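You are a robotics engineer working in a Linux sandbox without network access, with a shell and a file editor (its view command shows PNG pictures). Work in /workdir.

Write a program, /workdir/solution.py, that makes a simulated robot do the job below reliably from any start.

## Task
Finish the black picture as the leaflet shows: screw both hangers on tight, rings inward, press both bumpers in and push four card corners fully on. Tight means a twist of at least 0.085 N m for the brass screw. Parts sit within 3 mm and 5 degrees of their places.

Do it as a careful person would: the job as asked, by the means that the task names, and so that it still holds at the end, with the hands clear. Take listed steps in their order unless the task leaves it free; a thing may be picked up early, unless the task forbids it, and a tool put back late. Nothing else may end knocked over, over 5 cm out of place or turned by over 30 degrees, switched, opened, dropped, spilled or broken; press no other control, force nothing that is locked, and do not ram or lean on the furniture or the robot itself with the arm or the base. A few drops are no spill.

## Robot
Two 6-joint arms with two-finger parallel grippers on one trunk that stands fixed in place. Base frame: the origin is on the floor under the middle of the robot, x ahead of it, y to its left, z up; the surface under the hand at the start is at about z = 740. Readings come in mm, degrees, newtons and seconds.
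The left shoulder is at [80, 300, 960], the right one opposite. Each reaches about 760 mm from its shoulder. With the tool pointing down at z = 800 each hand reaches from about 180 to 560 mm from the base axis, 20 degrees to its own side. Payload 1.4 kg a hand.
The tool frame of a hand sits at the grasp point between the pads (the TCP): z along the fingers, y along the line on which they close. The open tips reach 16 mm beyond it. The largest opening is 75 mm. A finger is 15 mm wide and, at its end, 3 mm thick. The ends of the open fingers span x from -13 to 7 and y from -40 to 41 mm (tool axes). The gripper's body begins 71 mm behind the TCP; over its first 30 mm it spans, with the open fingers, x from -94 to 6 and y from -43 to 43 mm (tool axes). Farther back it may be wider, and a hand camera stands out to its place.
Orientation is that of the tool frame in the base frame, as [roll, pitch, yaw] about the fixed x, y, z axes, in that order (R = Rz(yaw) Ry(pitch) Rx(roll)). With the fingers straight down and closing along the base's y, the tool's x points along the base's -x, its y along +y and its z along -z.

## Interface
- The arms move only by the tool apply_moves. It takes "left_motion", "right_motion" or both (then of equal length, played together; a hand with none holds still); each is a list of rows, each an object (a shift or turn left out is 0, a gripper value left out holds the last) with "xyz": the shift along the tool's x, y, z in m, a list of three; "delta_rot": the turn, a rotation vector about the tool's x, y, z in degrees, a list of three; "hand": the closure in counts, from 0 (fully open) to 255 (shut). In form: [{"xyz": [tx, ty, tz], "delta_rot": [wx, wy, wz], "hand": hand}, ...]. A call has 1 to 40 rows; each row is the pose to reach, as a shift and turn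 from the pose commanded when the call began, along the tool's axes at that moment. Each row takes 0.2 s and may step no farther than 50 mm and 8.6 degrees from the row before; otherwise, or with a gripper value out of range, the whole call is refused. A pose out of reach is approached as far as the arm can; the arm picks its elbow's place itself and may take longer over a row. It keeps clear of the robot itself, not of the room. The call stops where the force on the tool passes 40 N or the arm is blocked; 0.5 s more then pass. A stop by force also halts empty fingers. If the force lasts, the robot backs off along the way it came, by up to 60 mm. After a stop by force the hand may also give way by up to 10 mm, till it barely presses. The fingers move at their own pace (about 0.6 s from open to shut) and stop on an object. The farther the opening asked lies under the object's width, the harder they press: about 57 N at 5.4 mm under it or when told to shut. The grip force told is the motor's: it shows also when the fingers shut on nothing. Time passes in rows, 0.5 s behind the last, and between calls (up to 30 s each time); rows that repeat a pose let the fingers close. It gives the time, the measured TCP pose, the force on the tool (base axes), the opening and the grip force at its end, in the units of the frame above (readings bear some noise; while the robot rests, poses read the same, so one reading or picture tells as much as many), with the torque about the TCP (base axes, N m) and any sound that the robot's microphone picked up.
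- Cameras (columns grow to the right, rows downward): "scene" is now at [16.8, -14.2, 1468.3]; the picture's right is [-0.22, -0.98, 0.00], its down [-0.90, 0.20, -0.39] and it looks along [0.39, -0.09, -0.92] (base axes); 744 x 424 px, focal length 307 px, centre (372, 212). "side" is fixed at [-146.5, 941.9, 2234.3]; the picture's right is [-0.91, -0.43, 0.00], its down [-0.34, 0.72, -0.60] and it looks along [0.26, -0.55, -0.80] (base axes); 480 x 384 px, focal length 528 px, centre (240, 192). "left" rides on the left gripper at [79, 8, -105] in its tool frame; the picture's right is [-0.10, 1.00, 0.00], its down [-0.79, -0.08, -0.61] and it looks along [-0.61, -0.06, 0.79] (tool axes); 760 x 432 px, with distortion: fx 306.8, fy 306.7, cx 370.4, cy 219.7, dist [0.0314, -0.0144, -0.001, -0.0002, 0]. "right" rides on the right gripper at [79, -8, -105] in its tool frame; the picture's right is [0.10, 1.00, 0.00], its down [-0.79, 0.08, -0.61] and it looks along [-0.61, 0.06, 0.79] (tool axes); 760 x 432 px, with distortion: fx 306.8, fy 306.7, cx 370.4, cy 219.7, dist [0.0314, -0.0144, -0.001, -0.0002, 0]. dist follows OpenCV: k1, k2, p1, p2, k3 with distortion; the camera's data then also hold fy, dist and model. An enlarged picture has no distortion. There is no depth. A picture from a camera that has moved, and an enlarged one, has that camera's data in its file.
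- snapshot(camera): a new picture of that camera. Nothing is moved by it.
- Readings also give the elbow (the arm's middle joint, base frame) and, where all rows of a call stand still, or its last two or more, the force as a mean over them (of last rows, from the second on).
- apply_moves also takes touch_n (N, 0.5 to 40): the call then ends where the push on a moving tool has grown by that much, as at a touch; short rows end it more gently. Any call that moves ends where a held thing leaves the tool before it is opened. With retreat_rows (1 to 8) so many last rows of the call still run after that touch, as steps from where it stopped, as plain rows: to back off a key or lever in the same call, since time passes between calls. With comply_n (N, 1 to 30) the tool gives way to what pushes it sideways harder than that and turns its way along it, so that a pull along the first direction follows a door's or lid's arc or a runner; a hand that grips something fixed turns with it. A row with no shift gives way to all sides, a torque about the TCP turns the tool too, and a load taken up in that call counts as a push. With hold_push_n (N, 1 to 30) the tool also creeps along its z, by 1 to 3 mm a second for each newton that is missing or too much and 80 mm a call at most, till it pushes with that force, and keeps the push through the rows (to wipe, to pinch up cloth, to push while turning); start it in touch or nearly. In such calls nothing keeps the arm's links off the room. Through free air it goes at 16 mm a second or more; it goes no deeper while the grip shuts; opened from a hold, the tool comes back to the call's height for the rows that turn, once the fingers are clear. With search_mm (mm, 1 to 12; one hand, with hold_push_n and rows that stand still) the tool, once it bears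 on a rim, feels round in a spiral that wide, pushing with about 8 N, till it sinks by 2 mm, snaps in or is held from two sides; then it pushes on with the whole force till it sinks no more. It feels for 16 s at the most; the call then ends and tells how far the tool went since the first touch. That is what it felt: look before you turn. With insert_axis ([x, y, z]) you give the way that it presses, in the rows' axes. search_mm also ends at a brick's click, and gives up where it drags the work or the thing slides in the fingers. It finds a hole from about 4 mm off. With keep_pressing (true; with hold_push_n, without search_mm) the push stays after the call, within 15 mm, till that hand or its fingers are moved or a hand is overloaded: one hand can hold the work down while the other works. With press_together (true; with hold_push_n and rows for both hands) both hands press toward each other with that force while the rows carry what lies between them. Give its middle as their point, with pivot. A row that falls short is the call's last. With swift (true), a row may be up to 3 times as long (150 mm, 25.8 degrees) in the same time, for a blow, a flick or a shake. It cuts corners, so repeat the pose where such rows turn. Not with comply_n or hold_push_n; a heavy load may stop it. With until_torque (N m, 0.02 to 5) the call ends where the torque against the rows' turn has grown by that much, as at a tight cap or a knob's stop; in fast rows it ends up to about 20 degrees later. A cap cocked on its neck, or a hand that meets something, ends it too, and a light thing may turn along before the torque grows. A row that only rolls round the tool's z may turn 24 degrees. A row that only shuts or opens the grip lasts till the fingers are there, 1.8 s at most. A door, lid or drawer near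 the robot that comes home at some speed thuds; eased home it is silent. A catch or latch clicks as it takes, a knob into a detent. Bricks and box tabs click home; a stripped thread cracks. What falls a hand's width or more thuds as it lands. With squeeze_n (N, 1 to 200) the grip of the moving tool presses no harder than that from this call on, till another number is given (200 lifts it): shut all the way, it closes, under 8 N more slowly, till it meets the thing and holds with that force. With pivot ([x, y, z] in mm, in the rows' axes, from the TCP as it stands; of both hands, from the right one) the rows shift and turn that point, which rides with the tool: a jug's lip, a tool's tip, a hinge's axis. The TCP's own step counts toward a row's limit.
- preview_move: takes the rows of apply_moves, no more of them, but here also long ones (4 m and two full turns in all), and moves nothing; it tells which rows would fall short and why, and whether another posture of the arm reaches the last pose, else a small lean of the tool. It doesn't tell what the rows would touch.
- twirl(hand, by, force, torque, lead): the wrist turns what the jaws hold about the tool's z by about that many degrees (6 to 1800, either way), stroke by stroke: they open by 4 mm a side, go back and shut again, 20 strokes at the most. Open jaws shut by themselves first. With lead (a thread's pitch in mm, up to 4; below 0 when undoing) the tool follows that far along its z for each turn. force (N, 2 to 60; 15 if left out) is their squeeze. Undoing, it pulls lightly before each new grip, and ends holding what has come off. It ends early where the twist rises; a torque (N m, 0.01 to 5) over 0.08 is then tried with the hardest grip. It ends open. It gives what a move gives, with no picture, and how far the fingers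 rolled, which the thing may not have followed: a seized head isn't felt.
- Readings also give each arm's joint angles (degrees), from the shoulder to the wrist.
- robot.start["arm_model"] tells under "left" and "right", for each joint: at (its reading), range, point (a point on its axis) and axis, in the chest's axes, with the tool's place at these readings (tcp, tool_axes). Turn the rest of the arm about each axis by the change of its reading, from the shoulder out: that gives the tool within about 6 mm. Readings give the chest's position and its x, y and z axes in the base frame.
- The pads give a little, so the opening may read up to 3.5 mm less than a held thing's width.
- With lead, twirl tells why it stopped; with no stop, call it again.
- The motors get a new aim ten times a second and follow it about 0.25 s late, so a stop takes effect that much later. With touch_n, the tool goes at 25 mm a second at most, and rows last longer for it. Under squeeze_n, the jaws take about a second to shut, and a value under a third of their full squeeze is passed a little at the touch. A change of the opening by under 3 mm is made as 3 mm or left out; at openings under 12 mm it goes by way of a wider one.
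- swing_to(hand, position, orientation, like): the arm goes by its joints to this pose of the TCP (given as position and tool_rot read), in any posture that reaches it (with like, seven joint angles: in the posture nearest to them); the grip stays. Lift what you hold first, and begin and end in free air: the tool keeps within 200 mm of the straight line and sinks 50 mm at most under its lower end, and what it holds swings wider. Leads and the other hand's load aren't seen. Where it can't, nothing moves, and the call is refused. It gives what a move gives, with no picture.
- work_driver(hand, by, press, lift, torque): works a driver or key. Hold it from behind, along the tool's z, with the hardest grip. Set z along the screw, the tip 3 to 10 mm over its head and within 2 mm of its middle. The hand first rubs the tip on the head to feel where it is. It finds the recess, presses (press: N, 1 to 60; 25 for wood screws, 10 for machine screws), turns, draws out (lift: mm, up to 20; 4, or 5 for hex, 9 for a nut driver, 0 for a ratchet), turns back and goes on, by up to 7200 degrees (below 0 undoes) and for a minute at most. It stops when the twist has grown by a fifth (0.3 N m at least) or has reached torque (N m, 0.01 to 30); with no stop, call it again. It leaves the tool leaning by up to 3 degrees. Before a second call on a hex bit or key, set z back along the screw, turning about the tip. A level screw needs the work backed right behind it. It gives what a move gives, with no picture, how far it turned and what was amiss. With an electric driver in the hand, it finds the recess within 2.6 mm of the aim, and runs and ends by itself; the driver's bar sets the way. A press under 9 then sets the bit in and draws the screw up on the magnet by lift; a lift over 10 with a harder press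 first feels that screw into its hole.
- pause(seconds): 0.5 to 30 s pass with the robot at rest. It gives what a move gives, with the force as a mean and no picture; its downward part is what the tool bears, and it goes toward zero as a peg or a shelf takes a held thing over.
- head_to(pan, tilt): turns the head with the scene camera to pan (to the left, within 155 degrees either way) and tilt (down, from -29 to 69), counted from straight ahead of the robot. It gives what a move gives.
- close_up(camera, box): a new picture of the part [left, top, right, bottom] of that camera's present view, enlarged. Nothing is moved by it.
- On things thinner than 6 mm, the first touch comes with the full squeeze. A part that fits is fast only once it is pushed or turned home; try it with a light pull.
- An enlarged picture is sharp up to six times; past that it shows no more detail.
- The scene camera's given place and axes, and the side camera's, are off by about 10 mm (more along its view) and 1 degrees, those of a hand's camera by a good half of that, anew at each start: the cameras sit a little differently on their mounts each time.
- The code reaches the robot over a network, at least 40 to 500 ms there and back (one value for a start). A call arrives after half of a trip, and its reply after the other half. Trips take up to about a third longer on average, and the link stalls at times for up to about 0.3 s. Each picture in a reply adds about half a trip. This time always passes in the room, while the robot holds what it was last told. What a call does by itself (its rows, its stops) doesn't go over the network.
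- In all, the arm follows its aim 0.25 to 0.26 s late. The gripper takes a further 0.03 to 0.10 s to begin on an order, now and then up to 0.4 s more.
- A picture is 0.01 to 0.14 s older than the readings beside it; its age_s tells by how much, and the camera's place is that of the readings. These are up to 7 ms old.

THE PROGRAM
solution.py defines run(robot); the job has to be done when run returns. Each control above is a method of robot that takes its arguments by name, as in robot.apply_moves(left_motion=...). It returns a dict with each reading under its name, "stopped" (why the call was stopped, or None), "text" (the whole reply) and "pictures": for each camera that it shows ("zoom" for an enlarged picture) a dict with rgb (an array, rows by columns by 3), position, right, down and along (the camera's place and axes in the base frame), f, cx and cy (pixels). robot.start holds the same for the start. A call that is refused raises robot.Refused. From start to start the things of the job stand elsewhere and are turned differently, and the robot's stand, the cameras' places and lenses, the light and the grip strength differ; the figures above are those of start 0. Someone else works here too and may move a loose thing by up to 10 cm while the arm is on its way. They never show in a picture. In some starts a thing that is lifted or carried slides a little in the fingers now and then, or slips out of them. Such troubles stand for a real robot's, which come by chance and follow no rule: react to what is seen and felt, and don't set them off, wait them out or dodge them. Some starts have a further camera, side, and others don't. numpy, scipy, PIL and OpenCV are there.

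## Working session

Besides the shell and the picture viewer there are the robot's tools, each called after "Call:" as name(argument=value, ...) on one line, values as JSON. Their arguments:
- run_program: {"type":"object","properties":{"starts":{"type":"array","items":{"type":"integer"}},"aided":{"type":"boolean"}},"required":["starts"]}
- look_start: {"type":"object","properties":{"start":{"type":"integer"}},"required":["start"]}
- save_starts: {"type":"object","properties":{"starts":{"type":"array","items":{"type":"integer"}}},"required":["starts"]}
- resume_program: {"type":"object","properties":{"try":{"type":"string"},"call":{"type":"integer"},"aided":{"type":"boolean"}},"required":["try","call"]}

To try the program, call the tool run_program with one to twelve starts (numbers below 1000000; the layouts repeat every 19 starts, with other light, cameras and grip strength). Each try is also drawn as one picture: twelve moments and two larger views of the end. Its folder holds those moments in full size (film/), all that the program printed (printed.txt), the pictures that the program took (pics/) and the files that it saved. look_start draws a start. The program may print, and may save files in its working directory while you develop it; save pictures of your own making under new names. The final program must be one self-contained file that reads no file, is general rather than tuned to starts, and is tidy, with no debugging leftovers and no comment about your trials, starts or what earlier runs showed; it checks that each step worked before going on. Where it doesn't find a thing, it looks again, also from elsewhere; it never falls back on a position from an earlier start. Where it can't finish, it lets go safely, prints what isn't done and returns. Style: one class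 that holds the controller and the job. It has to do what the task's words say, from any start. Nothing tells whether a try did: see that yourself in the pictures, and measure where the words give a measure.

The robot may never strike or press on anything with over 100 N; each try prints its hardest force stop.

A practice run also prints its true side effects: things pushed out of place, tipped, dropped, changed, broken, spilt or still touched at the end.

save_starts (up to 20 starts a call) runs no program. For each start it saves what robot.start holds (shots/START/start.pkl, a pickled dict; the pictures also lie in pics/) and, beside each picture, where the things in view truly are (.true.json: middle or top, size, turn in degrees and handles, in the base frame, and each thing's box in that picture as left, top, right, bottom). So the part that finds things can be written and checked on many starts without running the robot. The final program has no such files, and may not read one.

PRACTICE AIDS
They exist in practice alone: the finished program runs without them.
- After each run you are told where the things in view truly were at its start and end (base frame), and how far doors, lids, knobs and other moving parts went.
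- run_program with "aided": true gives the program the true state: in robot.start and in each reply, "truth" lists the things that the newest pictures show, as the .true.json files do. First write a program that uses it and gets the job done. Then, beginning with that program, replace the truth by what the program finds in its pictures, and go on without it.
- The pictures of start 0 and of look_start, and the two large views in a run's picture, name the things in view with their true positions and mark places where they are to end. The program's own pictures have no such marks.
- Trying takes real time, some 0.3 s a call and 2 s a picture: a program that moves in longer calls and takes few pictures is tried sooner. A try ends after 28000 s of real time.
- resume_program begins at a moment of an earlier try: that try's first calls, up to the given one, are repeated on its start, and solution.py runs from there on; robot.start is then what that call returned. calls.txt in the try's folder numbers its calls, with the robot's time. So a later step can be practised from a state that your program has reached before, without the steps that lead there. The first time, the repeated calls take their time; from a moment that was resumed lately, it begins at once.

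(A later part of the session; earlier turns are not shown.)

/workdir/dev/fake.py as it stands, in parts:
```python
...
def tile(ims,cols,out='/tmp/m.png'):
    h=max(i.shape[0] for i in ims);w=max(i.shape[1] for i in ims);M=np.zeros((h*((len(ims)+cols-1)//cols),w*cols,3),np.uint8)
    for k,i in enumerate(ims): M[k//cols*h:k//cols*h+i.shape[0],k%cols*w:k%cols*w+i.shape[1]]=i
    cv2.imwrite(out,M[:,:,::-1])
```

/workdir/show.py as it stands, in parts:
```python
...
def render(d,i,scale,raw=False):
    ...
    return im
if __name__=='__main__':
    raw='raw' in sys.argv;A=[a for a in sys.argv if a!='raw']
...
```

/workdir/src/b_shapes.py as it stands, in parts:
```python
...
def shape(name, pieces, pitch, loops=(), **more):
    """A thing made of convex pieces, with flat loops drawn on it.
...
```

```bash
cd /workdir; tail -qn1 runs/034*/out.txt; ./lg 034_start8 1 400 | cut -c1-150 | head -80
```

```text
wall 1337.545316696167 cpu 92.668172092 views 189
wall 1333.174349784851 cpu 81.669689445 views 161
wall 2180.2286727428436 cpu 196.847164905 views 202
wall 817.1467480659485 cpu 51.634394085 views 100
layout (np.float64(450.0), np.float64(-170.0))
26:STEP draw_picture cradle # 47 94.6
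27:STEP mount_hanger left screw # 47 94.6
28:move left hanger right 21.6 20.0 0.59 # 47 94.6
hole [0 0 0 0 0 0] 0.0 0.0
slid 0.44 2
TRUE [0.2 1.8 0.7] yaw -90.0 tilt 2
OFFSET left hanger [0.6 0.9 0 0 -0.1 0.3]
TRUE [0.2 1.8 -0.3] yaw -89.0 tilt 0
43:move left screw right 9 -20.0 1.18 # 73 132.9
OFFSET left hanger [0.5 1.2 0 0.2 0 0.6]
TRUE [0.2 1.8 -0.3] yaw -89.0 tilt 0
lowered 0.28 8 [-0.1 0.7 0.4 -0.2 0.1 0]
TRUE [0.2 0.8 2] yaw 131.0 tilt 0
tried [1.2 1.1 2.9] 3.26
TRUE [1.2 1.8 2] yaw 131.0 tilt 1
see left hanger [-1.9 -0.6 0 0 0 7.8] 0.64 1.0 v 46
OFFSET left hanger [-1.4 0.4 0 0.2 0 8.4]
TRUE [0.2 -0.2 -0.3] yaw -81.0 tilt 0
lowered 0.61 14 [0 0.4 0.3 0.1 -0.2 0.1]
TRUE [-0.8 1.8 2] yaw 132.0 tilt 1
tried [-1.2 1.3 3.2] 3.32
TRUE [-0.8 1.8 2] yaw 132.0 tilt 1
OFFSET left hanger [-0.7 0.1 0 0.2 0 7.6]
TRUE [0.2 -0.2 -0.3] yaw -81.0 tilt 0
TRUE [0.2 1.8 2] yaw 131.0 tilt 1
tried [-0.3 1.1 3.2] 3.14
TRUE [0.2 1.8 2] yaw 131.0 tilt 0
OFFSET left hanger [-1.2 0.4 0 0.2 0 7.4]
TRUE [0.2 -0.2 -0.3] yaw -81.0 tilt 0
TRUE [0.2 0.8 2] yaw 131.0 tilt 1
tried [-0.1 0.9 3.2] 3.00
TRUE [0.2 0.8 2] yaw 131.0 tilt 1
OFFSET left hanger [-2.1 1.2 0 0.4 0 8.8]
TRUE [0.2 -0.2 -0.3] yaw -81.0 tilt 0
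OFFSET left hanger [-1.4 -1 0 0.4 0.1 8]
TRUE [0.2 -0.2 -0.3] yaw -81.0 tilt 0
OFFSET left screw [-0.9 -0.5 0 -0.3 -1 0]
TRUE [-0.8 -0.2 0] yaw 134.0 tilt 0
square left hanger right 21.6 25.0 1.16 # 147 222.5
OFFSET left hanger [-1.6 -0.9 0 0.6 0.1 8.9]
TRUE [0.2 -0.2 -0.3] yaw -81.0 tilt 0
TRUE [-0.8 -0.2 0.7] yaw -81.0 tilt 5
see left hanger [-1.3 -0.1 0 0 0 7.8] 0.48 0.79 v 57
OFFSET left hanger [-1.3 -0.1 0 0 0 7.8]
TRUE [0.2 0.8 -0.3] yaw -81.0 tilt 0
square left hanger right 21.6 25.0 1.16 # 164 243.2
OFFSET left hanger [-1.7 -0.5 0 -0.1 -0.1 7.6]
TRUE [0.2 0.8 -0.3] yaw -81.0 tilt 0
TRUE [0.2 1.8 1.7] yaw -85.0 tilt 2
OFFSET left hanger [0.2 0.5 0 0 0 4.9]
TRUE [0.2 1.8 -0.3] yaw -85.0 tilt 0
square left hanger right 21.6 25.0 1.16 # 174 255.3
OFFSET left hanger [-0.4 0.5 0 0.1 0 5]
TRUE [0.2 1.8 -0.3] yaw -85.0 tilt 0
TRUE [-0.8 1.8 0.7] yaw -86.0 tilt 0
OFFSET left hanger [-1.1 0.8 0 0 -0.1 3.5]
TRUE [-0.8 1.8 -0.3] yaw -86.0 tilt 0
square left hanger right 21.6 25.0 1.16 # 189 272.8
OFFSET left hanger [0 0.3 0 0.1 0 3.9]
TRUE [-0.8 1.8 -0.3] yaw -86.0 tilt 0
TRUE [-0.8 1.8 -0.3] yaw -86.0 tilt 0
OFFSET left hanger [-0.8 0.9 0 0.1 -0.1 3.1]
TRUE [-0.8 1.8 -0.3] yaw -86.0 tilt 0
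left screw: the hanger does not stay in place
134:STEP mount_hanger left screw # 204 292.3
square left hanger right 21.6 25.0 1.16 # 204 292.3
OFFSET left hanger [-1.1 0.3 0 0.1 -0.1 3.3]
TRUE [-0.8 1.8 -0.3] yaw -86.0 tilt 0
TRUE [-0.8 1.8 -0.3] yaw -89.0 tilt 0
OFFSET left hanger [-0.1 0.7 0 0 0 0.5]
TRUE [-0.8 1.8 -0.3] yaw -89.0 tilt 0
144:STEP mount_hanger right screw # 215 309.9
145:move right hanger right 2 20.0 0.21 # 215 309.9
first right hanger [-4.4 5 11.6 0.1 -0.7 -0.3] 0.69 v 73
held [-0.1 -0.1 0 -0.3 -0.2 0] 0.1 0.1 0.71 0.0 v 76
right screw: the hanger is not seen in the hand
158:STEP mount_hanger right screw # 237 342.2
159:move right hanger right 21.6 -15.0 1.14 # 237 342.2
held [-0.8 -0.1 -0.4 -0.6 -0.1 0.1] 0.43 0.43 0.92 22.1 v 82
```

```bash
cd /workdir; ./lg 034_start8 159 400 | cut -c1-150 | grep -v "^File\|^\^" | head -50; sed -n 1,25p runs/034_start8/out.txt | grep -v spot | cut -c1-150
```

```text
159:move right hanger right 21.6 -15.0 1.14 # 237 342.2
held [-0.8 -0.1 -0.4 -0.6 -0.1 0.1] 0.43 0.43 0.92 22.1 v 82
held [0.1 0.1 0 0.6 -1.1 0.1] 0.47 0.47 0.91 22.1 v 83
hole [-0.1 0 0 0 0 0] 0.44 0.12
slid 0.33 0
TRUE [-0.8 0.2 0.7] yaw 84.0 tilt 4
see right hanger [-0.8 -0.4 0 0.1 0 -6] 0.64 1.0 v 86
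OFFSET right hanger [-0.8 -0.4 0 0.1 0 -6]
TRUE [0.2 0.2 -0.3] yaw 84.0 tilt 0
174:move right screw right 9 15.0 1.16 # 262 383.3
OFFSET right hanger [-0.7 0.2 0 0 0 -4.7]
TRUE [0.2 0.2 -0.3] yaw 84.0 tilt 0
lowered 0.55 8 [-0.3 0 -0.6 0.1 0 -0.1]
TRUE [-0.8 0.2 0] yaw -12.0 tilt 0
tried [-0.6 -0.2 2.1] 1.02
TRUE [-0.8 0.2 0] yaw -14.0 tilt 0
OFFSET right hanger [-2.5 0.2 0 0 0 -5.6]
TRUE [-0.8 0.2 0.7] yaw 83.0 tilt 0
lowered 0.31 9 [0.9 0 -0.1 -0.2 0 0.1]
TRUE [-0.8 0.2 0] yaw -17.0 tilt 0
tried [-0.5 1.1 2.7] 0.47
TRUE [-0.8 0.2 0] yaw -17.0 tilt 0
see right hanger [0.8 -1.4 0 -0.1 0 2.7] 0.4 0.76 v 97
right screw: the hanger is not where it was
track [-0.1 -0.1 0 0 0 -0.5] 0.0 0.88 tilt 0.51 v 98
track [-6.6 79.8 0 0 0 -2.4] 0.16 0.97 tilt 0.21 v 99
FINAL left hanger [-0.1 0.7 0 0 0 0.5] 0
TRUE [-6.9 -0.1 -50.3] yaw -113.0 tilt 8
FINAL right hanger None 0
TRUE [-6.4 0.1 -51.3] yaw 90.0 tilt 8
FINAL left screw [-0.9 -0.5 0 -0.3 -1 0] 1
TRUE [-3.6 -0.8 -49] yaw 129.0 tilt 8
FINAL right screw None 2
TRUE [-4.7 0.2 -51] yaw -15.0 tilt 8
FINAL left bumper [128.4 -381.3 -67.8 0 -0.2 0] 0
TRUE [305.9 -202.8 -66.8] yaw -103.0 tilt 0
FINAL right bumper [228.9 -211 -67.7 0.4 -0.4 0] 0
TRUE [305.9 -142.6 -66.8] yaw -103.0 tilt 0
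FINAL upper left corner [-50.1 187.7 -62.3 86.8 -32.1 38.6] 0
TRUE [-34 345.9 -59] yaw -175.0 tilt 90
FINAL upper right corner [-165.8 325.1 -62.2 -83 -38.1 -31.6] 0
TRUE [-34 497.4 -59] yaw -175.0 tilt 90
FINAL lower left corner [138.6 287.4 -62.2 83.2 38.7 -31.4] 0
TRUE [167.5 345.9 -59] yaw -175.0 tilt 90
FINAL lower right corner [22.9 424.9 -62.2 -86.5 31.9 39.1] 0
TRUE [167.5 497.4 -59] yaw -175.0 tilt 90
Traceback (most recent call last):
try: experiment(spy)
~~~~~~~~~~^^^^^
try: job.work()
   board 0.54 0.94 750.4
   board 0.64 0.97 751.0
== checkpoint  call 47 t=94.6
layout (np.float64(450.0), np.float64(-170.0))
```

```bash
cd /workdir; ./lg 034_start4 1 900 | cut -c1-130 | grep -v "^File\|^\^\|FINAL" | awk 'NR<=112'
```

```text
layout (np.float64(500.0), np.float64(-120.0))
33:STEP draw_picture cradle # 45 93.4
draw right -30.0 0.55 -0.04 # 45 93.4
truth black picture frame [500 -116 813] -90.0 0
truth picture cradle [500 -116 777] -90.0 0
2.0 err [-2.1 1.8 -0.9 0.1 -0.2 0.5] F [4 1.5 2] w 43.7 # 53
2.8 err [-2.5 2 -0.8 0.1 -0.7 0.5] F [5.5 -0.5 0.2] w 43.7 # 54
3.6 err [-3.2 2 -0.8 0.2 -0.6 0.6] F [4.6 0 -0.1] w 43.7 # 55
4.4 err [-3.6 2.1 -0.9 0.2 -0.8 0.6] F [5.6 -0.8 0] w 43.7 # 56
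5.2 err [-4.6 1.8 -1.4 0.1 -0.8 0.5] F [7.2 0.3 0.3] w 43.7 # 57
6.0 err [-5.3 1.7 -1.5 0.1 -0.8 0.6] F [7.6 1.2 -0.2] w 43.7 # 58
6.8 err [-6.4 1.9 -1.6 0.1 -0.7 0.5] F [7.6 -0.3 0.2] w 43.7 # 59
6.8 err [-9 2.4 -1.6 0.2 -0.4 0.5] F [8 -1 -0.5] w 43.7 # 60
6.8 err [-11.3 2.5 -1.3 0.3 -0.4 0.4] F [7.8 0.3 0] w 43.7 # 61
6.8 err [-13.8 2.9 -1.4 0.3 -0.3 0.5] F [9.7 1 0.6] w 43.7 # 62
6.8 err [-16.6 3.1 -1.4 0.2 -0.2 0.7] F [10.6 1.5 0] w 43.7 # 63
6.8 err [-19.2 3.5 -1.5 0.3 -0.2 0.7] F [8 -1.3 -0.4] w 43.7 # 64
7.6 err [-19.4 3.5 -1.5 0.3 -0.2 0.6] F [9 -0.2 0.3] w 43.7 # 65
7.6 err [-21.3 3.4 -1.9 0.3 -0.1 0.8] F [8.3 0.3 0.6] w 43.7 # 66
track [6.2 -0.4 0 0 0 -0.9] 0.93 1.0 tilt 0.04 v 30
53:STEP mount_hanger left screw # 71 133.4
54:move left hanger right 21.6 25.0 1.03 # 71 133.4
first left hanger 0.0 v 31
left screw: the hanger is not where it was
65:STEP mount_hanger left screw # 77 144.7
66:move left hanger right 21.6 35.0 0.85 # 77 144.7
hole [0 0 0 0 0 0] 0.0 0.0
slid 0.41 8
TRUE [-1.1 1.4 0.7] yaw -90.0 tilt 2
OFFSET left hanger [-0.5 0.5 0 0.1 0 0.3]
TRUE [-1.1 1.4 -0.3] yaw -91.0 tilt 0
81:move left screw right 9 -30.0 1.04 # 115 206.5
held [-0.4 -0.4 0.1 1.5 -0.2 -0.1] 0.47 0.47 0.81 7.8 v 46
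OFFSET left hanger [-1.4 0.3 0 0.1 0 -0.5]
TRUE [-1.1 1.4 -0.3] yaw -91.0 tilt 0
TRUE [-1.2 0.4 0] yaw -116.0 tilt 0
tried [-0.9 -1 0.3] 0.67
TRUE [-1.2 0.4 0] yaw -116.0 tilt 0
OFFSET left hanger [-0.6 -1.5 0 0.2 0 -1.3]
TRUE [-1.1 0.4 -0.3] yaw -91.0 tilt 0
OFFSET left screw [-0.4 -0.4 0 1.1 -0.2 0]
TRUE [-1.2 0.4 0] yaw -116.0 tilt 0
103:STEP mount_hanger right screw # 148 251.9
104:move right hanger right 21.6 -20.0 1.17 # 148 251.9
hole [0 0 0 0 0 0] 0.0 0.0
slid 0.35 5
TRUE [0.6 -0.1 -0.3] yaw 89.0 tilt 0
OFFSET right hanger [0.2 -0.7 0 0.1 0 -0.5]
TRUE [0.6 -0.1 -0.3] yaw 89.0 tilt 0
119:move right screw right 9 35.0 1.06 # 178 296.6
OFFSET right hanger [0.4 -0.2 0 0.1 -0.1 0]
TRUE [0.6 -0.1 -0.3] yaw 89.0 tilt 0
lowered 0.29 14 [0.3 -0.3 0.1 -0.1 -0.1 -0.2]
TRUE [0.7 1.9 2] yaw 48.0 tilt 0
held [0.8 -0.2 -1.1 0 0 0] 0.68 SLID 0.83 0.73 7.8 v 68
tried [0.6 0.8 3.9] 1.03
TRUE [1.7 2.9 2] yaw 48.0 tilt 1
OFFSET right hanger [-1.5 0.4 0 0 0 -5.7]
TRUE [0.6 -0.1 -0.3] yaw 84.0 tilt 0
TRUE [-0.8 0.2 1] yaw 51.0 tilt 1
tried [-0.7 -0.3 1.7] 0.71
TRUE [-0.8 0.2 0] yaw 51.0 tilt 0
OFFSET right hanger [0 -1.1 0 0 -0.1 -9.1]
TRUE [1.2 -0.8 -0.3] yaw 80.0 tilt 0
see right screw [3.6 0.5 0 -0.4 -0.3 0] 0.21 0.23 v 72
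right screw: the screw is not where it was
152:STEP mount_hanger right screw # 259 433.7
right screw: no screw is found that a hand can take to its place
157:STEP tighten left screw # 288 502.1
tip [2.4 1.6 1.8] screw [0.3 0.4 0.2] sight [0.6 0 -0.8] [0.7 0.7] v 114
tip [6.3 1.7 -3.6] screw [-0.8 -0.4 0.8] sight [0 -0.9 -0.4] [0.5 0.6] v 115
over err [-0.4 0.1 3.1 -0.1 -0.2 -0.2] F [-0.2 -0.6 -3.7] w 41.8 # 312
TRUTH brass screw [35 85 7] -115.0 0
TRUTH brass screw [35 -85 7] 51.0 0
TRUTH driver shaft [36 87 18] None None 0.2 [0 0 1]
9 err [-6.4 -1.1 -4.4 -0.2 0.8 -0.3] F [0.4 1.4 3.2] w 41.8 # 314
TRUTH driver shaft [32 86 14] None None -348.0 [0 0 1]
>> #315 stopped in row 2 (right hand): the force on the tool passed its limit at 40 N (the readings are from after the stop); the 
9 err [-21 -6.5 -16.6 -1.3 3.4 -0.1] F [-4.5 -2.1 -2.9] w 41.8 # 315
TRUTH driver shaft [16 79 0] None None -420.4 [0 0 1]
11 err [-8.7 -12 -19.5 -1.9 1.1 -0.5] F [-0.5 -0.9 11.4] w 41.8 # 319
TRUTH driver shaft [30 74 0] None None -5549.8 [0 0 1]
17 err [-13.8 -18.7 -21.9 -2.7 1.6 -0.7] F [-3.2 -1 18.3] w 41.8 # 325
TRUTH driver shaft [27 67 0] None None -19964.4 [0 0 1]
17 err [-15.3 -17.1 -22 -2.5 1.9 -0.4] F [-2.8 -1 17] w 41.8 # 331
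TRUTH driver shaft [25 69 0] None None -33536.8 [0 0 1]
17 err [-15.2 -15.9 -22 -2.3 1.9 -0.2] F [-2.8 -1.2 16.4] w 41.8 # 337
TRUTH driver shaft [25 70 0] None None -47083.5 [0 0 1]
untwist 2 err [-5.1 -5.8 -0.5 -0.7 0.6 1.7] F [-1.4 -1.5 -2.2] w 41.8 # 338
TRUTH brass screw [36 85 5] -117.0 0
TRUTH brass screw [35 -85 7] 51.0 0
TRUTH driver shaft [29 80 0] None None -48967.1 [0 0 1]
up 12 err [-4.1 -4.3 7.4 -0.6 0.7 1.9] F [-2.1 -1.2 -4.4] w 41.8 # 339
TRUTH driver shaft [30 81 8] None None -48967.2 [0 0 1]
up 19 err [-1.3 -2.5 15.9 -0.3 0.1 1.8] F [-1.4 0.3 -2.7] w 41.8 # 341
TRUTH driver shaft [33 83 16] None None -48967.2 [0 0 1]
up 26 err [-0.5 -1.2 24.2 -0.3 0.1 1.9] F [-3.3 -2.5 -6.6] w 41.8 # 343
TRUTH driver shaft [34 84 24] None None -48967.2 [0 0 1]
TRUTH strap hanger [42 77 11] -58.0 0
TRUTH strap hanger [37 -76 11] 80.0 0
TRUTH brass screw [36 85 5] -117.0 0
TRUTH brass screw [35 -85 7] 51.0 0
left screw: the driver did not click
stow err [11.4 -4.8 66.2 -0.9 -2.1 0.1] F [-4.2 2 -2] w 41.8 # 350
truth electric cross screwdriver shaft [593 -465 870] None None -48967.2 [-0.1 0 1]
stow err [18.5 -4 66.7 -0.9 -2.4 0.1] F [1.7 -1 2.2] w 41.8 # 353
truth electric cross screwdriver shaft [599 -466 870] None None -48967.2 [-0.1 0 1]
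stow err [16.3 -0.1 65.9 -0.8 -2.5 -0.1] F [1.7 -1.8 2.1] w 41.8 # 357
truth electric cross screwdriver shaft [597 -462 870] None None -48967.2 [-0.1 0 1]
stow err [-3.5 1.8 53.5 -0.3 0.1 -0.2] F [-0.9 -0.6 -2.7] w 41.8 # 362
truth electric cross screwdriver shaft [579 -459 857] None None -48983.6 [0 0 1]
stow err [-2.9 0.2 8.1 -0.5 0 -0.3] F [0.9 -0.2 1.8] w 41.8 # 363
```

```bash
cd /workdir; grep -h " hole " runs/03[0-4]*/out.txt | grep -v " 0.0 0.0" | cut -c1-70 | head -12; ./lg 034_start12 1 900 | cut -c1-130 | grep -v "^File\|^\^\|FINAL" | awk 'NR<=135'
```

```text
   hole [ 0.04 -0.16 -0.01  0.    0.01 -0.06] 0.7 0.14
   hole [-0.39  0.09  0.04 -0.   -0.03 -0.  ] 0.61 0.12
   hole [-0.14 -0.02  0.01  0.    0.    0.  ] 0.65 0.13
   hole [ 0.01 -0.05 -0.    0.   -0.    0.01] 0.05 0.11
   hole [-0.11  0.04  0.02  0.   -0.02  0.  ] 0.44 0.12
layout (np.float64(400.0), np.float64(-70.0))
35:STEP draw_picture cradle # 43 93.0
36:STEP fit_bumper left bumper # 43 93.0
37:move left bumper right 15 190.0 0.71 relay # 43 93.0
held [1.1 0.2 0.3 0 -6.7 0.3] 0.62 SLID 0.77 0.6 13.3 v 31
45:move left bumper left 15 30.0 0.53 # 61 127.0
see left bumper [-0.3 -0.1 0 0.2 0.1 0] 0.29 1.0 v 34
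left bumper: the bumper is not where it was
55:STEP fit_bumper left bumper # 71 146.1
56:move left bumper left 15 40.0 0.49 # 71 146.1
first left bumper [1 14 -1.2 0.6 0.4 -177.4] 0.76 v 37
58:move left bumper left 15 -100.0 1.05 relay # 73 153.9
first left bumper [-2 -14.2 1 -0.3 0.3 176.4] 0.76 v 38
60:move left bumper left 15 40.0 0.47 # 75 158.1
first left bumper [2.4 13.6 -1 -0.1 0.4 -177.5] 0.76 v 39
62:move left bumper left 15 -110.0 0.92 relay # 77 161.0
first left bumper [-2.2 -13.4 1.2 -0.2 -1 177.9] 0.73 v 40
64:move left bumper left 15 40.0 0.46 # 79 165.3
first left bumper [2 13.4 -1.3 0.2 0.5 -176.1] 0.76 v 41
66:move left bumper left 15 -110.0 0.85 relay # 81 167.8
first left bumper [-2.4 -13.4 1.4 0.1 -0.3 175.9] 0.73 v 42
68:move left bumper left 15 40.0 0.46 # 83 171.7
hole [0 0 0 0 0 0] 0.0 0.0
left bumper: the bumper's stem does not go in
97:STEP fit_bumper right bumper # 146 239.4
98:move right bumper right 15 0.0 1.18 # 146 239.4
press right bumper right 45.0 0.0 # 172 271.3
OFFSET right bumper [-1.3 -0.5 2.1 -0.5 0 0]
TRUE [-0.6 0.1 1.2] yaw 93.0 tilt 0
8 err [-1 -0.4 0.3 0 0.3 -0.1] F [0 0.2 8.1] w 0.0 # 177
TRUE [-0.6 0.1 1.2] yaw 93.0 tilt 0
>> #178 heard: snap
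16 err [-1.3 -0.1 -1.6 0.1 0.4 0] F [0.4 1.8 14.8] w 0.0 # 178
TRUE [-0.6 0.1 0.2] yaw 93.0 tilt 0
OFFSET right bumper [-0.6 0.3 -1.7 1.1 -0.5 0]
TRUE [-0.6 0.1 0.2] yaw 93.0 tilt 0
121:STEP fit_corner upper left corner # 181 281.2
123:move upper left corner left 27 -20.0 0.98 relay # 182 281.2
131:move upper left corner left 52 40.0 1.05 # 198 305.6
first upper left corner [3.7 8.3 0 -0.2 -0.1 0.4] 0.81 v 75
held [4.6 1.4 7.6 -0.2 16.6 0.2] 0.69 SLID 0.86 0.72 51.1 v 79
tilt 11 depth 23 err [6.3 3.8 0.3 0.7 -0.9 0.8] F [-5.4 1.9 0.8] w 51.1 # 221
TRUE [19.2 34.2 5] yaw -179.0 tilt 12
err [15.8 11.9 -0.3 1.6 -2.4 1.9] F [2.9 1.9 -1.2] w 51.1 # 222
TRUE [20.2 33.2 5] yaw -178.0 tilt 12
upper left corner: the corner does not go on
149:STEP fit_corner upper left corner # 231 347.3
151:move upper left corner left 52 40.0 0.99 # 232 347.3
held [-1.1 -0.6 1.1 0.2 0.2 0.2] 0.73 SLID 0.9 0.78 51.1 v 88
tilt 11 depth 23 err [1.2 -0.2 1.7 0.2 -0.4 -0.1] F [0 0.1 0.7] w 51.1 # 255
TRUE [14.2 23.2 0] yaw 179.0 tilt 2
err [-0.1 1.4 1.1 0 -0.1 0.1] F [-0.8 -0.4 0.1] w 51.1 # 256
TRUE [4.2 16.2 0] yaw 180.0 tilt 0
push upper left corner left 0.0 15.0 -30.0 # 260 382.9
OFFSET upper left corner [5 17.6 0.1 -1.5 0.1 -0.2]
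TRUE [4.2 15.2 0] yaw 180.0 tilt 2
err [4.5 1.9 1.9 0.1 -0.9 0] F [-0.9 1.3 0.7] w 0.0 # 265
TRUE [1.2 1.2 0] yaw -176.0 tilt 0
2.5 err [4.1 -2.3 2 -0.7 -0.7 0] F [2.5 1.3 0.7] w 0.0 # 266
TRUE [0.2 -0.8 0] yaw 180.0 tilt 0
5 err [3.4 -3.3 1.9 -0.7 -0.8 -0.2] F [2.2 4.3 -0.2] w 0.0 # 267
TRUE [0.2 -0.8 0] yaw 180.0 tilt 0
OFFSET upper left corner [1.6 0.9 -0.3 0 0.3 -0.5]
TRUE [0.2 -0.8 0] yaw 180.0 tilt 0
push upper left corner left 0.0 15.0 -30.0 # 271 397.2
OFFSET upper left corner [1.6 0.5 -0.8 0 0.3 -0.2]
TRUE [0.2 -0.8 0] yaw 180.0 tilt 0
err [1.6 1.2 1.1 -0.2 -0.2 0] F [2.2 -0.1 0.9] w 0.0 # 276
TRUE [0.2 -0.8 0] yaw 180.0 tilt 0
2.5 err [-0.1 -0.4 2.9 0.1 0.1 0.2] F [1.3 2.9 -1.6] w 0.0 # 277
TRUE [0.2 -0.8 0] yaw 180.0 tilt 0
5 err [-1.2 -1.6 2.9 -0.1 0.1 -0.1] F [-0.3 4.5 -1.9] w 0.0 # 278
TRUE [0.2 -0.8 0] yaw 180.0 tilt 0
OFFSET upper left corner [1.6 0.8 -0.3 0 0.3 -0.4]
TRUE [0.2 -0.8 0] yaw 180.0 tilt 0
push upper left corner left 0.0 15.0 -30.0 # 282 409.2
OFFSET upper left corner [1.7 0.9 -0.3 0.1 0.2 -0.4]
TRUE [0.2 -0.8 0] yaw 180.0 tilt 0
err [0.8 1.9 1.5 -0.1 0.1 0] F [2.7 -0.9 -1] w 0.0 # 287
TRUE [0.2 -0.8 0] yaw 180.0 tilt 0
2.5 err [-1.4 1 1.9 0 0.2 0] F [-0.2 2.6 -0.6] w 0.0 # 288
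TRUE [0.2 -0.8 0] yaw 180.0 tilt 0
5 err [-2.3 -0.2 2.4 0 0.1 -0.1] F [9.1 1.8 -0.1] w 0.0 # 289
TRUE [0.2 -0.8 0] yaw 180.0 tilt 0
OFFSET upper left corner [1.5 1 -0.3 0 0.4 -0.5]
TRUE [0.2 -0.8 0] yaw 180.0 tilt 0
push upper left corner left 0.0 15.0 -30.0 # 293 421.3
OFFSET upper left corner [1.6 0.5 -0.7 0.1 0.2 -0.3]
TRUE [0.2 -0.8 0] yaw 180.0 tilt 0
err [1.7 0.8 0.6 0.2 0 0.1] F [2.7 -0.7 -0.6] w 0.0 # 298
TRUE [0.2 -0.8 0] yaw 180.0 tilt 0
2.5 err [-1.2 -0.1 2.1 0 0.1 -0.2] F [-1.6 2.2 -0.6] w 0.0 # 299
TRUE [0.2 -0.8 0] yaw 180.0 tilt 0
5 err [-1.9 -1.5 2.5 -0.1 0.1 -0.2] F [5.2 2 -0.2] w 0.0 # 300
TRUE [0.2 -0.8 0] yaw 180.0 tilt 0
OFFSET upper left corner [1.6 1 -0.2 0 0.3 -0.5]
TRUE [0.2 -0.8 0] yaw 180.0 tilt 0
upper left corner: the corner does not go home
233:STEP fit_corner upper right corner # 306 438.2
235:move upper right corner left 27 0.0 1.03 relay # 307 438.2
held [-0.8 -0.3 -0.2 -0.3 0.9 -0.3] 0.55 SLID 0.68 0.81 25.6 v 118
held [-1.5 0.3 3.5 0.1 -2.8 0.1] 0.74 SLID 0.89 0.82 25.6 v 119
243:move upper right corner left 52 45.0 0.98 relay # 327 465.3
first upper right corner [-9.4 0.3 -1.4 -0.3 0 -0.5] 0.8 v 120
251:move upper right corner left 52 40.0 1.0 relay # 347 489.9
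pinch 0.61 6 w 51.1 [4 0 2.8 -0.1 -0.3 0.2]
held [5.3 3.1 2 0.1 22.2 0.1] 0.29 SLID 0.67 0.8 51.1 v 128
held [-8.8 -3 -3.6 0.3 -22.2 -0.3] 0.51 SLID 0.8 0.79 51.1 v 129
259:move upper right corner right 52 55.0 0.45 # 371 520.0
first upper right corner [11.2 -1.7 -2.8 -0.6 0.8 -1.8] 0.82 v 130
261:move upper right corner right 52 40.0 1.02 # 374 530.5
tilt 11 depth 23 err [0.3 0 -0.3 -0.3 -0.3 0.3] F [-1.2 0.6 0.1] w 51.8 # 391
TRUE [17.2 -20.2 0] yaw -171.0 tilt 178
err [2.3 -1.8 -0.8 -0.7 -0.7 0.2] F [1.4 -0.4 0.2] w 51.8 # 392
TRUE [9.2 -15.2 0] yaw -171.0 tilt 179
push upper right corner right 0.0 15.0 -30.0 # 396 555.7
OFFSET upper right corner [12.7 -15.1 0.1 -0.1 0 9.3]
TRUE [9.2 -15.2 0] yaw -171.0 tilt 180
err [1.7 -3.5 -1.1 -0.2 0.1 0] F [6.2 -0.7 -1.2] w 0.0 # 401
TRUE [1.2 -2.2 0] yaw -177.0 tilt 180
2.5 err [-0.9 -1.4 -0.1 -0.1 0.3 -0.2] F [1.6 -2.4 -0.3] w 0.0 # 402
TRUE [-0.8 -0.2 0] yaw 180.0 tilt 180
5 err [-2.1 -0.5 0.9 0.1 0.6 -0.1] F [6.6 -2.8 -0.3] w 0.0 # 403
TRUE [0.2 0.8 0] yaw -180.0 tilt 180
OFFSET upper right corner [2.6 0.6 -0.3 -0.3 0.2 0.5]
TRUE [0.2 0.8 0] yaw -180.0 tilt 180
push upper right corner right 0.0 15.0 -30.0 # 407 572.3
picture [-0.3 1.5 0.3 0 0 0.1] 0.25 0.3 v 144
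upper right corner: the picture is not where it was
298:STEP fit_corner upper right corner # 412 577.9
299:STEP fit_corner lower left corner # 412 577.9
301:move lower left corner left 27 0.0 1.04 relay # 413 577.9
held [-1.2 -0.2 1.9 0.2 -1.9 -0.2] 0.68 SLID 0.89 0.8 25.9 v 151
309:move lower left corner left 52 35.0 1.0 # 432 604.3
first lower left corner [-2.5 10.8 -1.3 -0.2 0 -0.7] 0.88 v 153
```

```bash
cd /workdir; ./lg 034_start12 309 900 | cut -c1-120 | grep -v "^File\|^\^\|FINAL\|^TRUE\|^2.5 err\|^5 err\|^err" | head -24;  ./lg 034_start2 1 900 | cut -c1-120 | grep -v "^File\|^\^\|FINAL\|^TRUE\|^[0-9.]* err\|^err" | head -70; python3 show.py 034_start12 3 0.45 34 37 38
```

```text
309:move lower left corner left 52 35.0 1.0 # 432 604.3
first lower left corner [-2.5 10.8 -1.3 -0.2 0 -0.7] 0.88 v 153
tilt 11 depth 23 err [1.2 -0.6 1 0.3 0 0.1] F [0.9 -0.3 1.7] w 50.8 # 452
push lower left corner left 0.0 15.0 0.0 # 457 635.6
OFFSET lower left corner [-7 11.8 -1.5 -0.4 -0.1 9]
OFFSET lower left corner [-0.6 0.5 -0.3 -0.1 0.8 -0.1]
338:STEP fit_corner lower right corner # 467 652.9
340:move lower right corner left 27 -10.0 1.01 relay # 468 652.9
held [-2 0 1 -0.2 -4 -0.1] 0.68 SLID 0.86 0.83 25.6 v 169
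348:move lower right corner left 52 -35.0 0.62 # 485 677.5
first lower right corner [-10.3 1.9 3.4 1.9 0.3 -1.8] 0.63 v 171
picture [0 0 0 0 0 0] 0.0 0.0 v 176
lower right corner: the picture is not where it was
364:STEP fit_corner lower right corner # 509 707.8
366:move lower right corner right 52 40.0 1.03 # 510 707.8
held [-1.4 -0.2 1.7 -0.2 0.2 0.4] 0.71 SLID 0.89 0.79 51.1 v 184
picture [-0.1 0.3 0 0 0 0.2] 0.43 0.28 v 186
lower right corner: the picture is not where it was
wall 1337.54 cpu 92.66 views 189
layout (np.float64(550.0), np.float64(-70.0))
28:STEP draw_picture cradle # 40 91.4
draw right -40.0 0.94 -0.04 # 40 91.4
truth black picture frame [550 -66 813] -90.0 0
truth picture cradle [550 -66 777] -90.0 0
track [5 -1.1 0 0 0 -0.4] 0.96 1.0 tilt 0.04 v 24
56:STEP fit_bumper left bumper # 74 145.2
57:move left bumper right 15 -40.0 0.72 # 74 145.2
first left bumper [-4.7 -2.3 7.9 -14.7 89.2 13.3] 0.59 v 25
59:move left bumper right 15 -135.0 0.85 relay # 76 150.1
see left bumper [-1.3 -0.3 1.4 0.2 -0.1 9.1] 0.28 1.0 v 27
left bumper: the bumper is not where it was
69:STEP fit_bumper left bumper # 84 162.2
70:move left bumper right 15 -40.0 0.58 # 84 162.2
first left bumper [-5.5 0.6 7.9 1 90.2 -1.2] 0.58 v 31
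72:move left bumper right 15 -130.0 0.83 relay # 86 169.8
see left bumper [-0.6 -0.4 0.9 0 -0.1 1.2] 0.25 1.0 v 33
left bumper: the bumper is not where it was
82:STEP fit_bumper right bumper # 94 181.4
83:move right bumper right 15 0.0 1.18 # 94 181.4
hole [0 -0.1 0 0 0 0] 0.05 0.11
press right bumper right 90.0 0.0 # 120 224.2
OFFSET right bumper [-0.7 -0.2 1.9 1.2 -0.4 0]
>> #126 heard: snap
OFFSET right bumper [-1.2 0 1.2 0.1 0 0]
106:STEP fit_corner upper left corner # 129 238.4
108:move upper left corner left 27 -30.0 0.88 relay # 130 238.4
held [-4.3 -0.2 1.7 -0.2 -6 -0.2] 0.48 SLID 0.88 0.77 25.5 v 51
upper left corner: the place is out of reach
124:STEP fit_corner upper left corner # 150 280.8
126:move upper left corner left 27 -20.0 0.92 relay # 151 280.8
134:move upper left corner left 52 50.0 0.52 # 173 322.2
see upper left corner [-3.9 -0.1 1.4 -0.5 0.1 -4.4] 0.62 0.96 v 62
see upper left corner [-3.7 3.8 0.8 0 0.7 -1.2] 0.84 0.96 v 63
tilt 11 depth 19 err [1.1 0.3 3 0.4 -0.6 0.1] F [4.7 -0.4 0.2] w 51.0 # 199
push upper left corner left 24.0 15.0 -45.0 # 204 369.7
see upper left corner [-3.5 5.1 -0.7 -1.3 1.1 -0.8] 0.66 0.91 v 70
OFFSET upper left corner [3.1 26.1 0.6 -1.4 0.5 8.6]
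OFFSET upper left corner [-0.4 2.2 0.3 0.2 -0.3 -0.4]
push upper left corner left 12.0 15.0 -45.0 # 215 390.1
OFFSET upper left corner [0.6 1.7 0 0.1 0.1 -0.5]
OFFSET upper left corner [1.1 -0.4 -0.3 -0.1 0.1 -0.4]
179:STEP fit_corner upper right corner # 225 408.6
181:move upper right corner left 27 -40.0 0.87 relay # 226 408.6
held [-1.4 -0.2 0.9 -0.2 -0.2 0] 0.77 SLID 0.92 0.78 25.5 v 82
189:move upper right corner right 52 -35.0 0.78 # 246 444.4
see upper right corner [0.6 4 -2.1 0 1 1.5] 0.69 0.88 v 85
held [-1.2 -0.2 2.8 -0.5 0.2 0.3] 0.57 SLID 0.81 0.78 51.7 v 87
picture [0 -0.5 0 0 0 -0.2] 0.3 0.08 v 89
upper right corner: the picture is not where it was
209:STEP fit_corner upper right corner # 271 491.7
211:move upper right corner right 52 -35.0 0.78 # 272 491.7
held [-0.7 0.5 1.3 0.4 -0.4 0.2] 0.66 SLID 0.79 0.77 51.3 v 97
picture [-0.1 -0.1 0 0 0 -0.1] 0.28 0.08 v 98
upper right corner: the picture is not where it was
228:STEP fit_corner lower left corner # 291 533.5
230:move lower left corner left 27 -30.0 1.05 relay # 292 533.5
held [-5.6 -0.2 -0.8 0 -8.1 0] 0.56 SLID 0.83 0.76 25.5 v 105
238:move lower left corner left 52 50.0 0.98 # 316 578.9
see lower left corner [-4.3 5.2 2 0.3 -0.2 3.7] 0.81 0.88 v 109
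held [-1.5 -1.5 -1.7 -0.1 -1.1 -0.2] 0.23 SLID 0.61 0.74 51.0 v 110
held [1.4 2 0.1 0 4.3 0] 0.58 SLID 0.81 0.71 51.0 v 111
tilt 11 depth 23 err [-2.6 0.3 0.4 0.1 0.5 0.1] F [1.4 -0.4 -0.6] w 51.0 # 338
push lower left corner left 0.0 15.0 30.0 # 343 623.0
picture [-2.1 0.3 -0.1 0 0 -0.4] 0.34 0.55 v 115
lower left corner: the picture is not where it was
review upper right corner [11.4 -10.2 0 0 0.1 1.5] 0.8 0.96 v 117
review lower left corner [2.9 4.5 0 -0.1 0 1.3] 0.8 0.94 v 118
260:STEP fit_corner lower left corner # 349 635.4
push lower left corner left 0.0 15.0 -15.0 # 350 635.4
```

View /tmp/m.png

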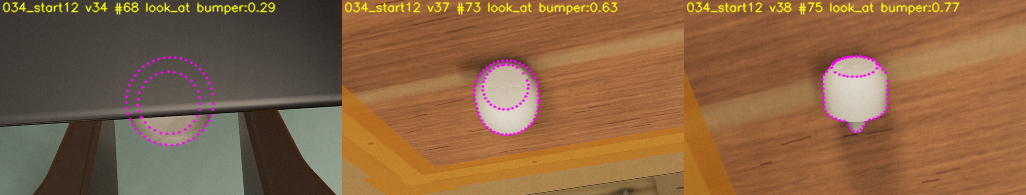

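```bash
cd /workdir; cat > dev/crop.py <<'E'
import sys;sys.argv,A=sys.argv[:1],sys.argv[1:]
exec(open('/workdir/show.py').read().split("if __name__")[0])
ims=[];cols=int(A[0]);sc=float(A[1]);w=int(A[2])
for a in A[3:]:
    if '_' in a: d='runs/'+a;continue
    im=render(d,int(a.rstrip('r')),sc,a.endswith('r'));H,W=im.shape[:2];im=im[:,max(0,W//2-w//2):W//2+w//2].copy();cv2.putText(im,a,(2,24),0,.45,(0,255,255),1,cv2.LINE_AA);ims.append(im)
tile(ims,cols,'/tmp/m.png')
E
python3 dev/crop.py 4 0.6 270 034_start12 37r 034_start2 25r 25 27 034_start8 82 74 034_start12 93 143
```

```text
(no output)
```

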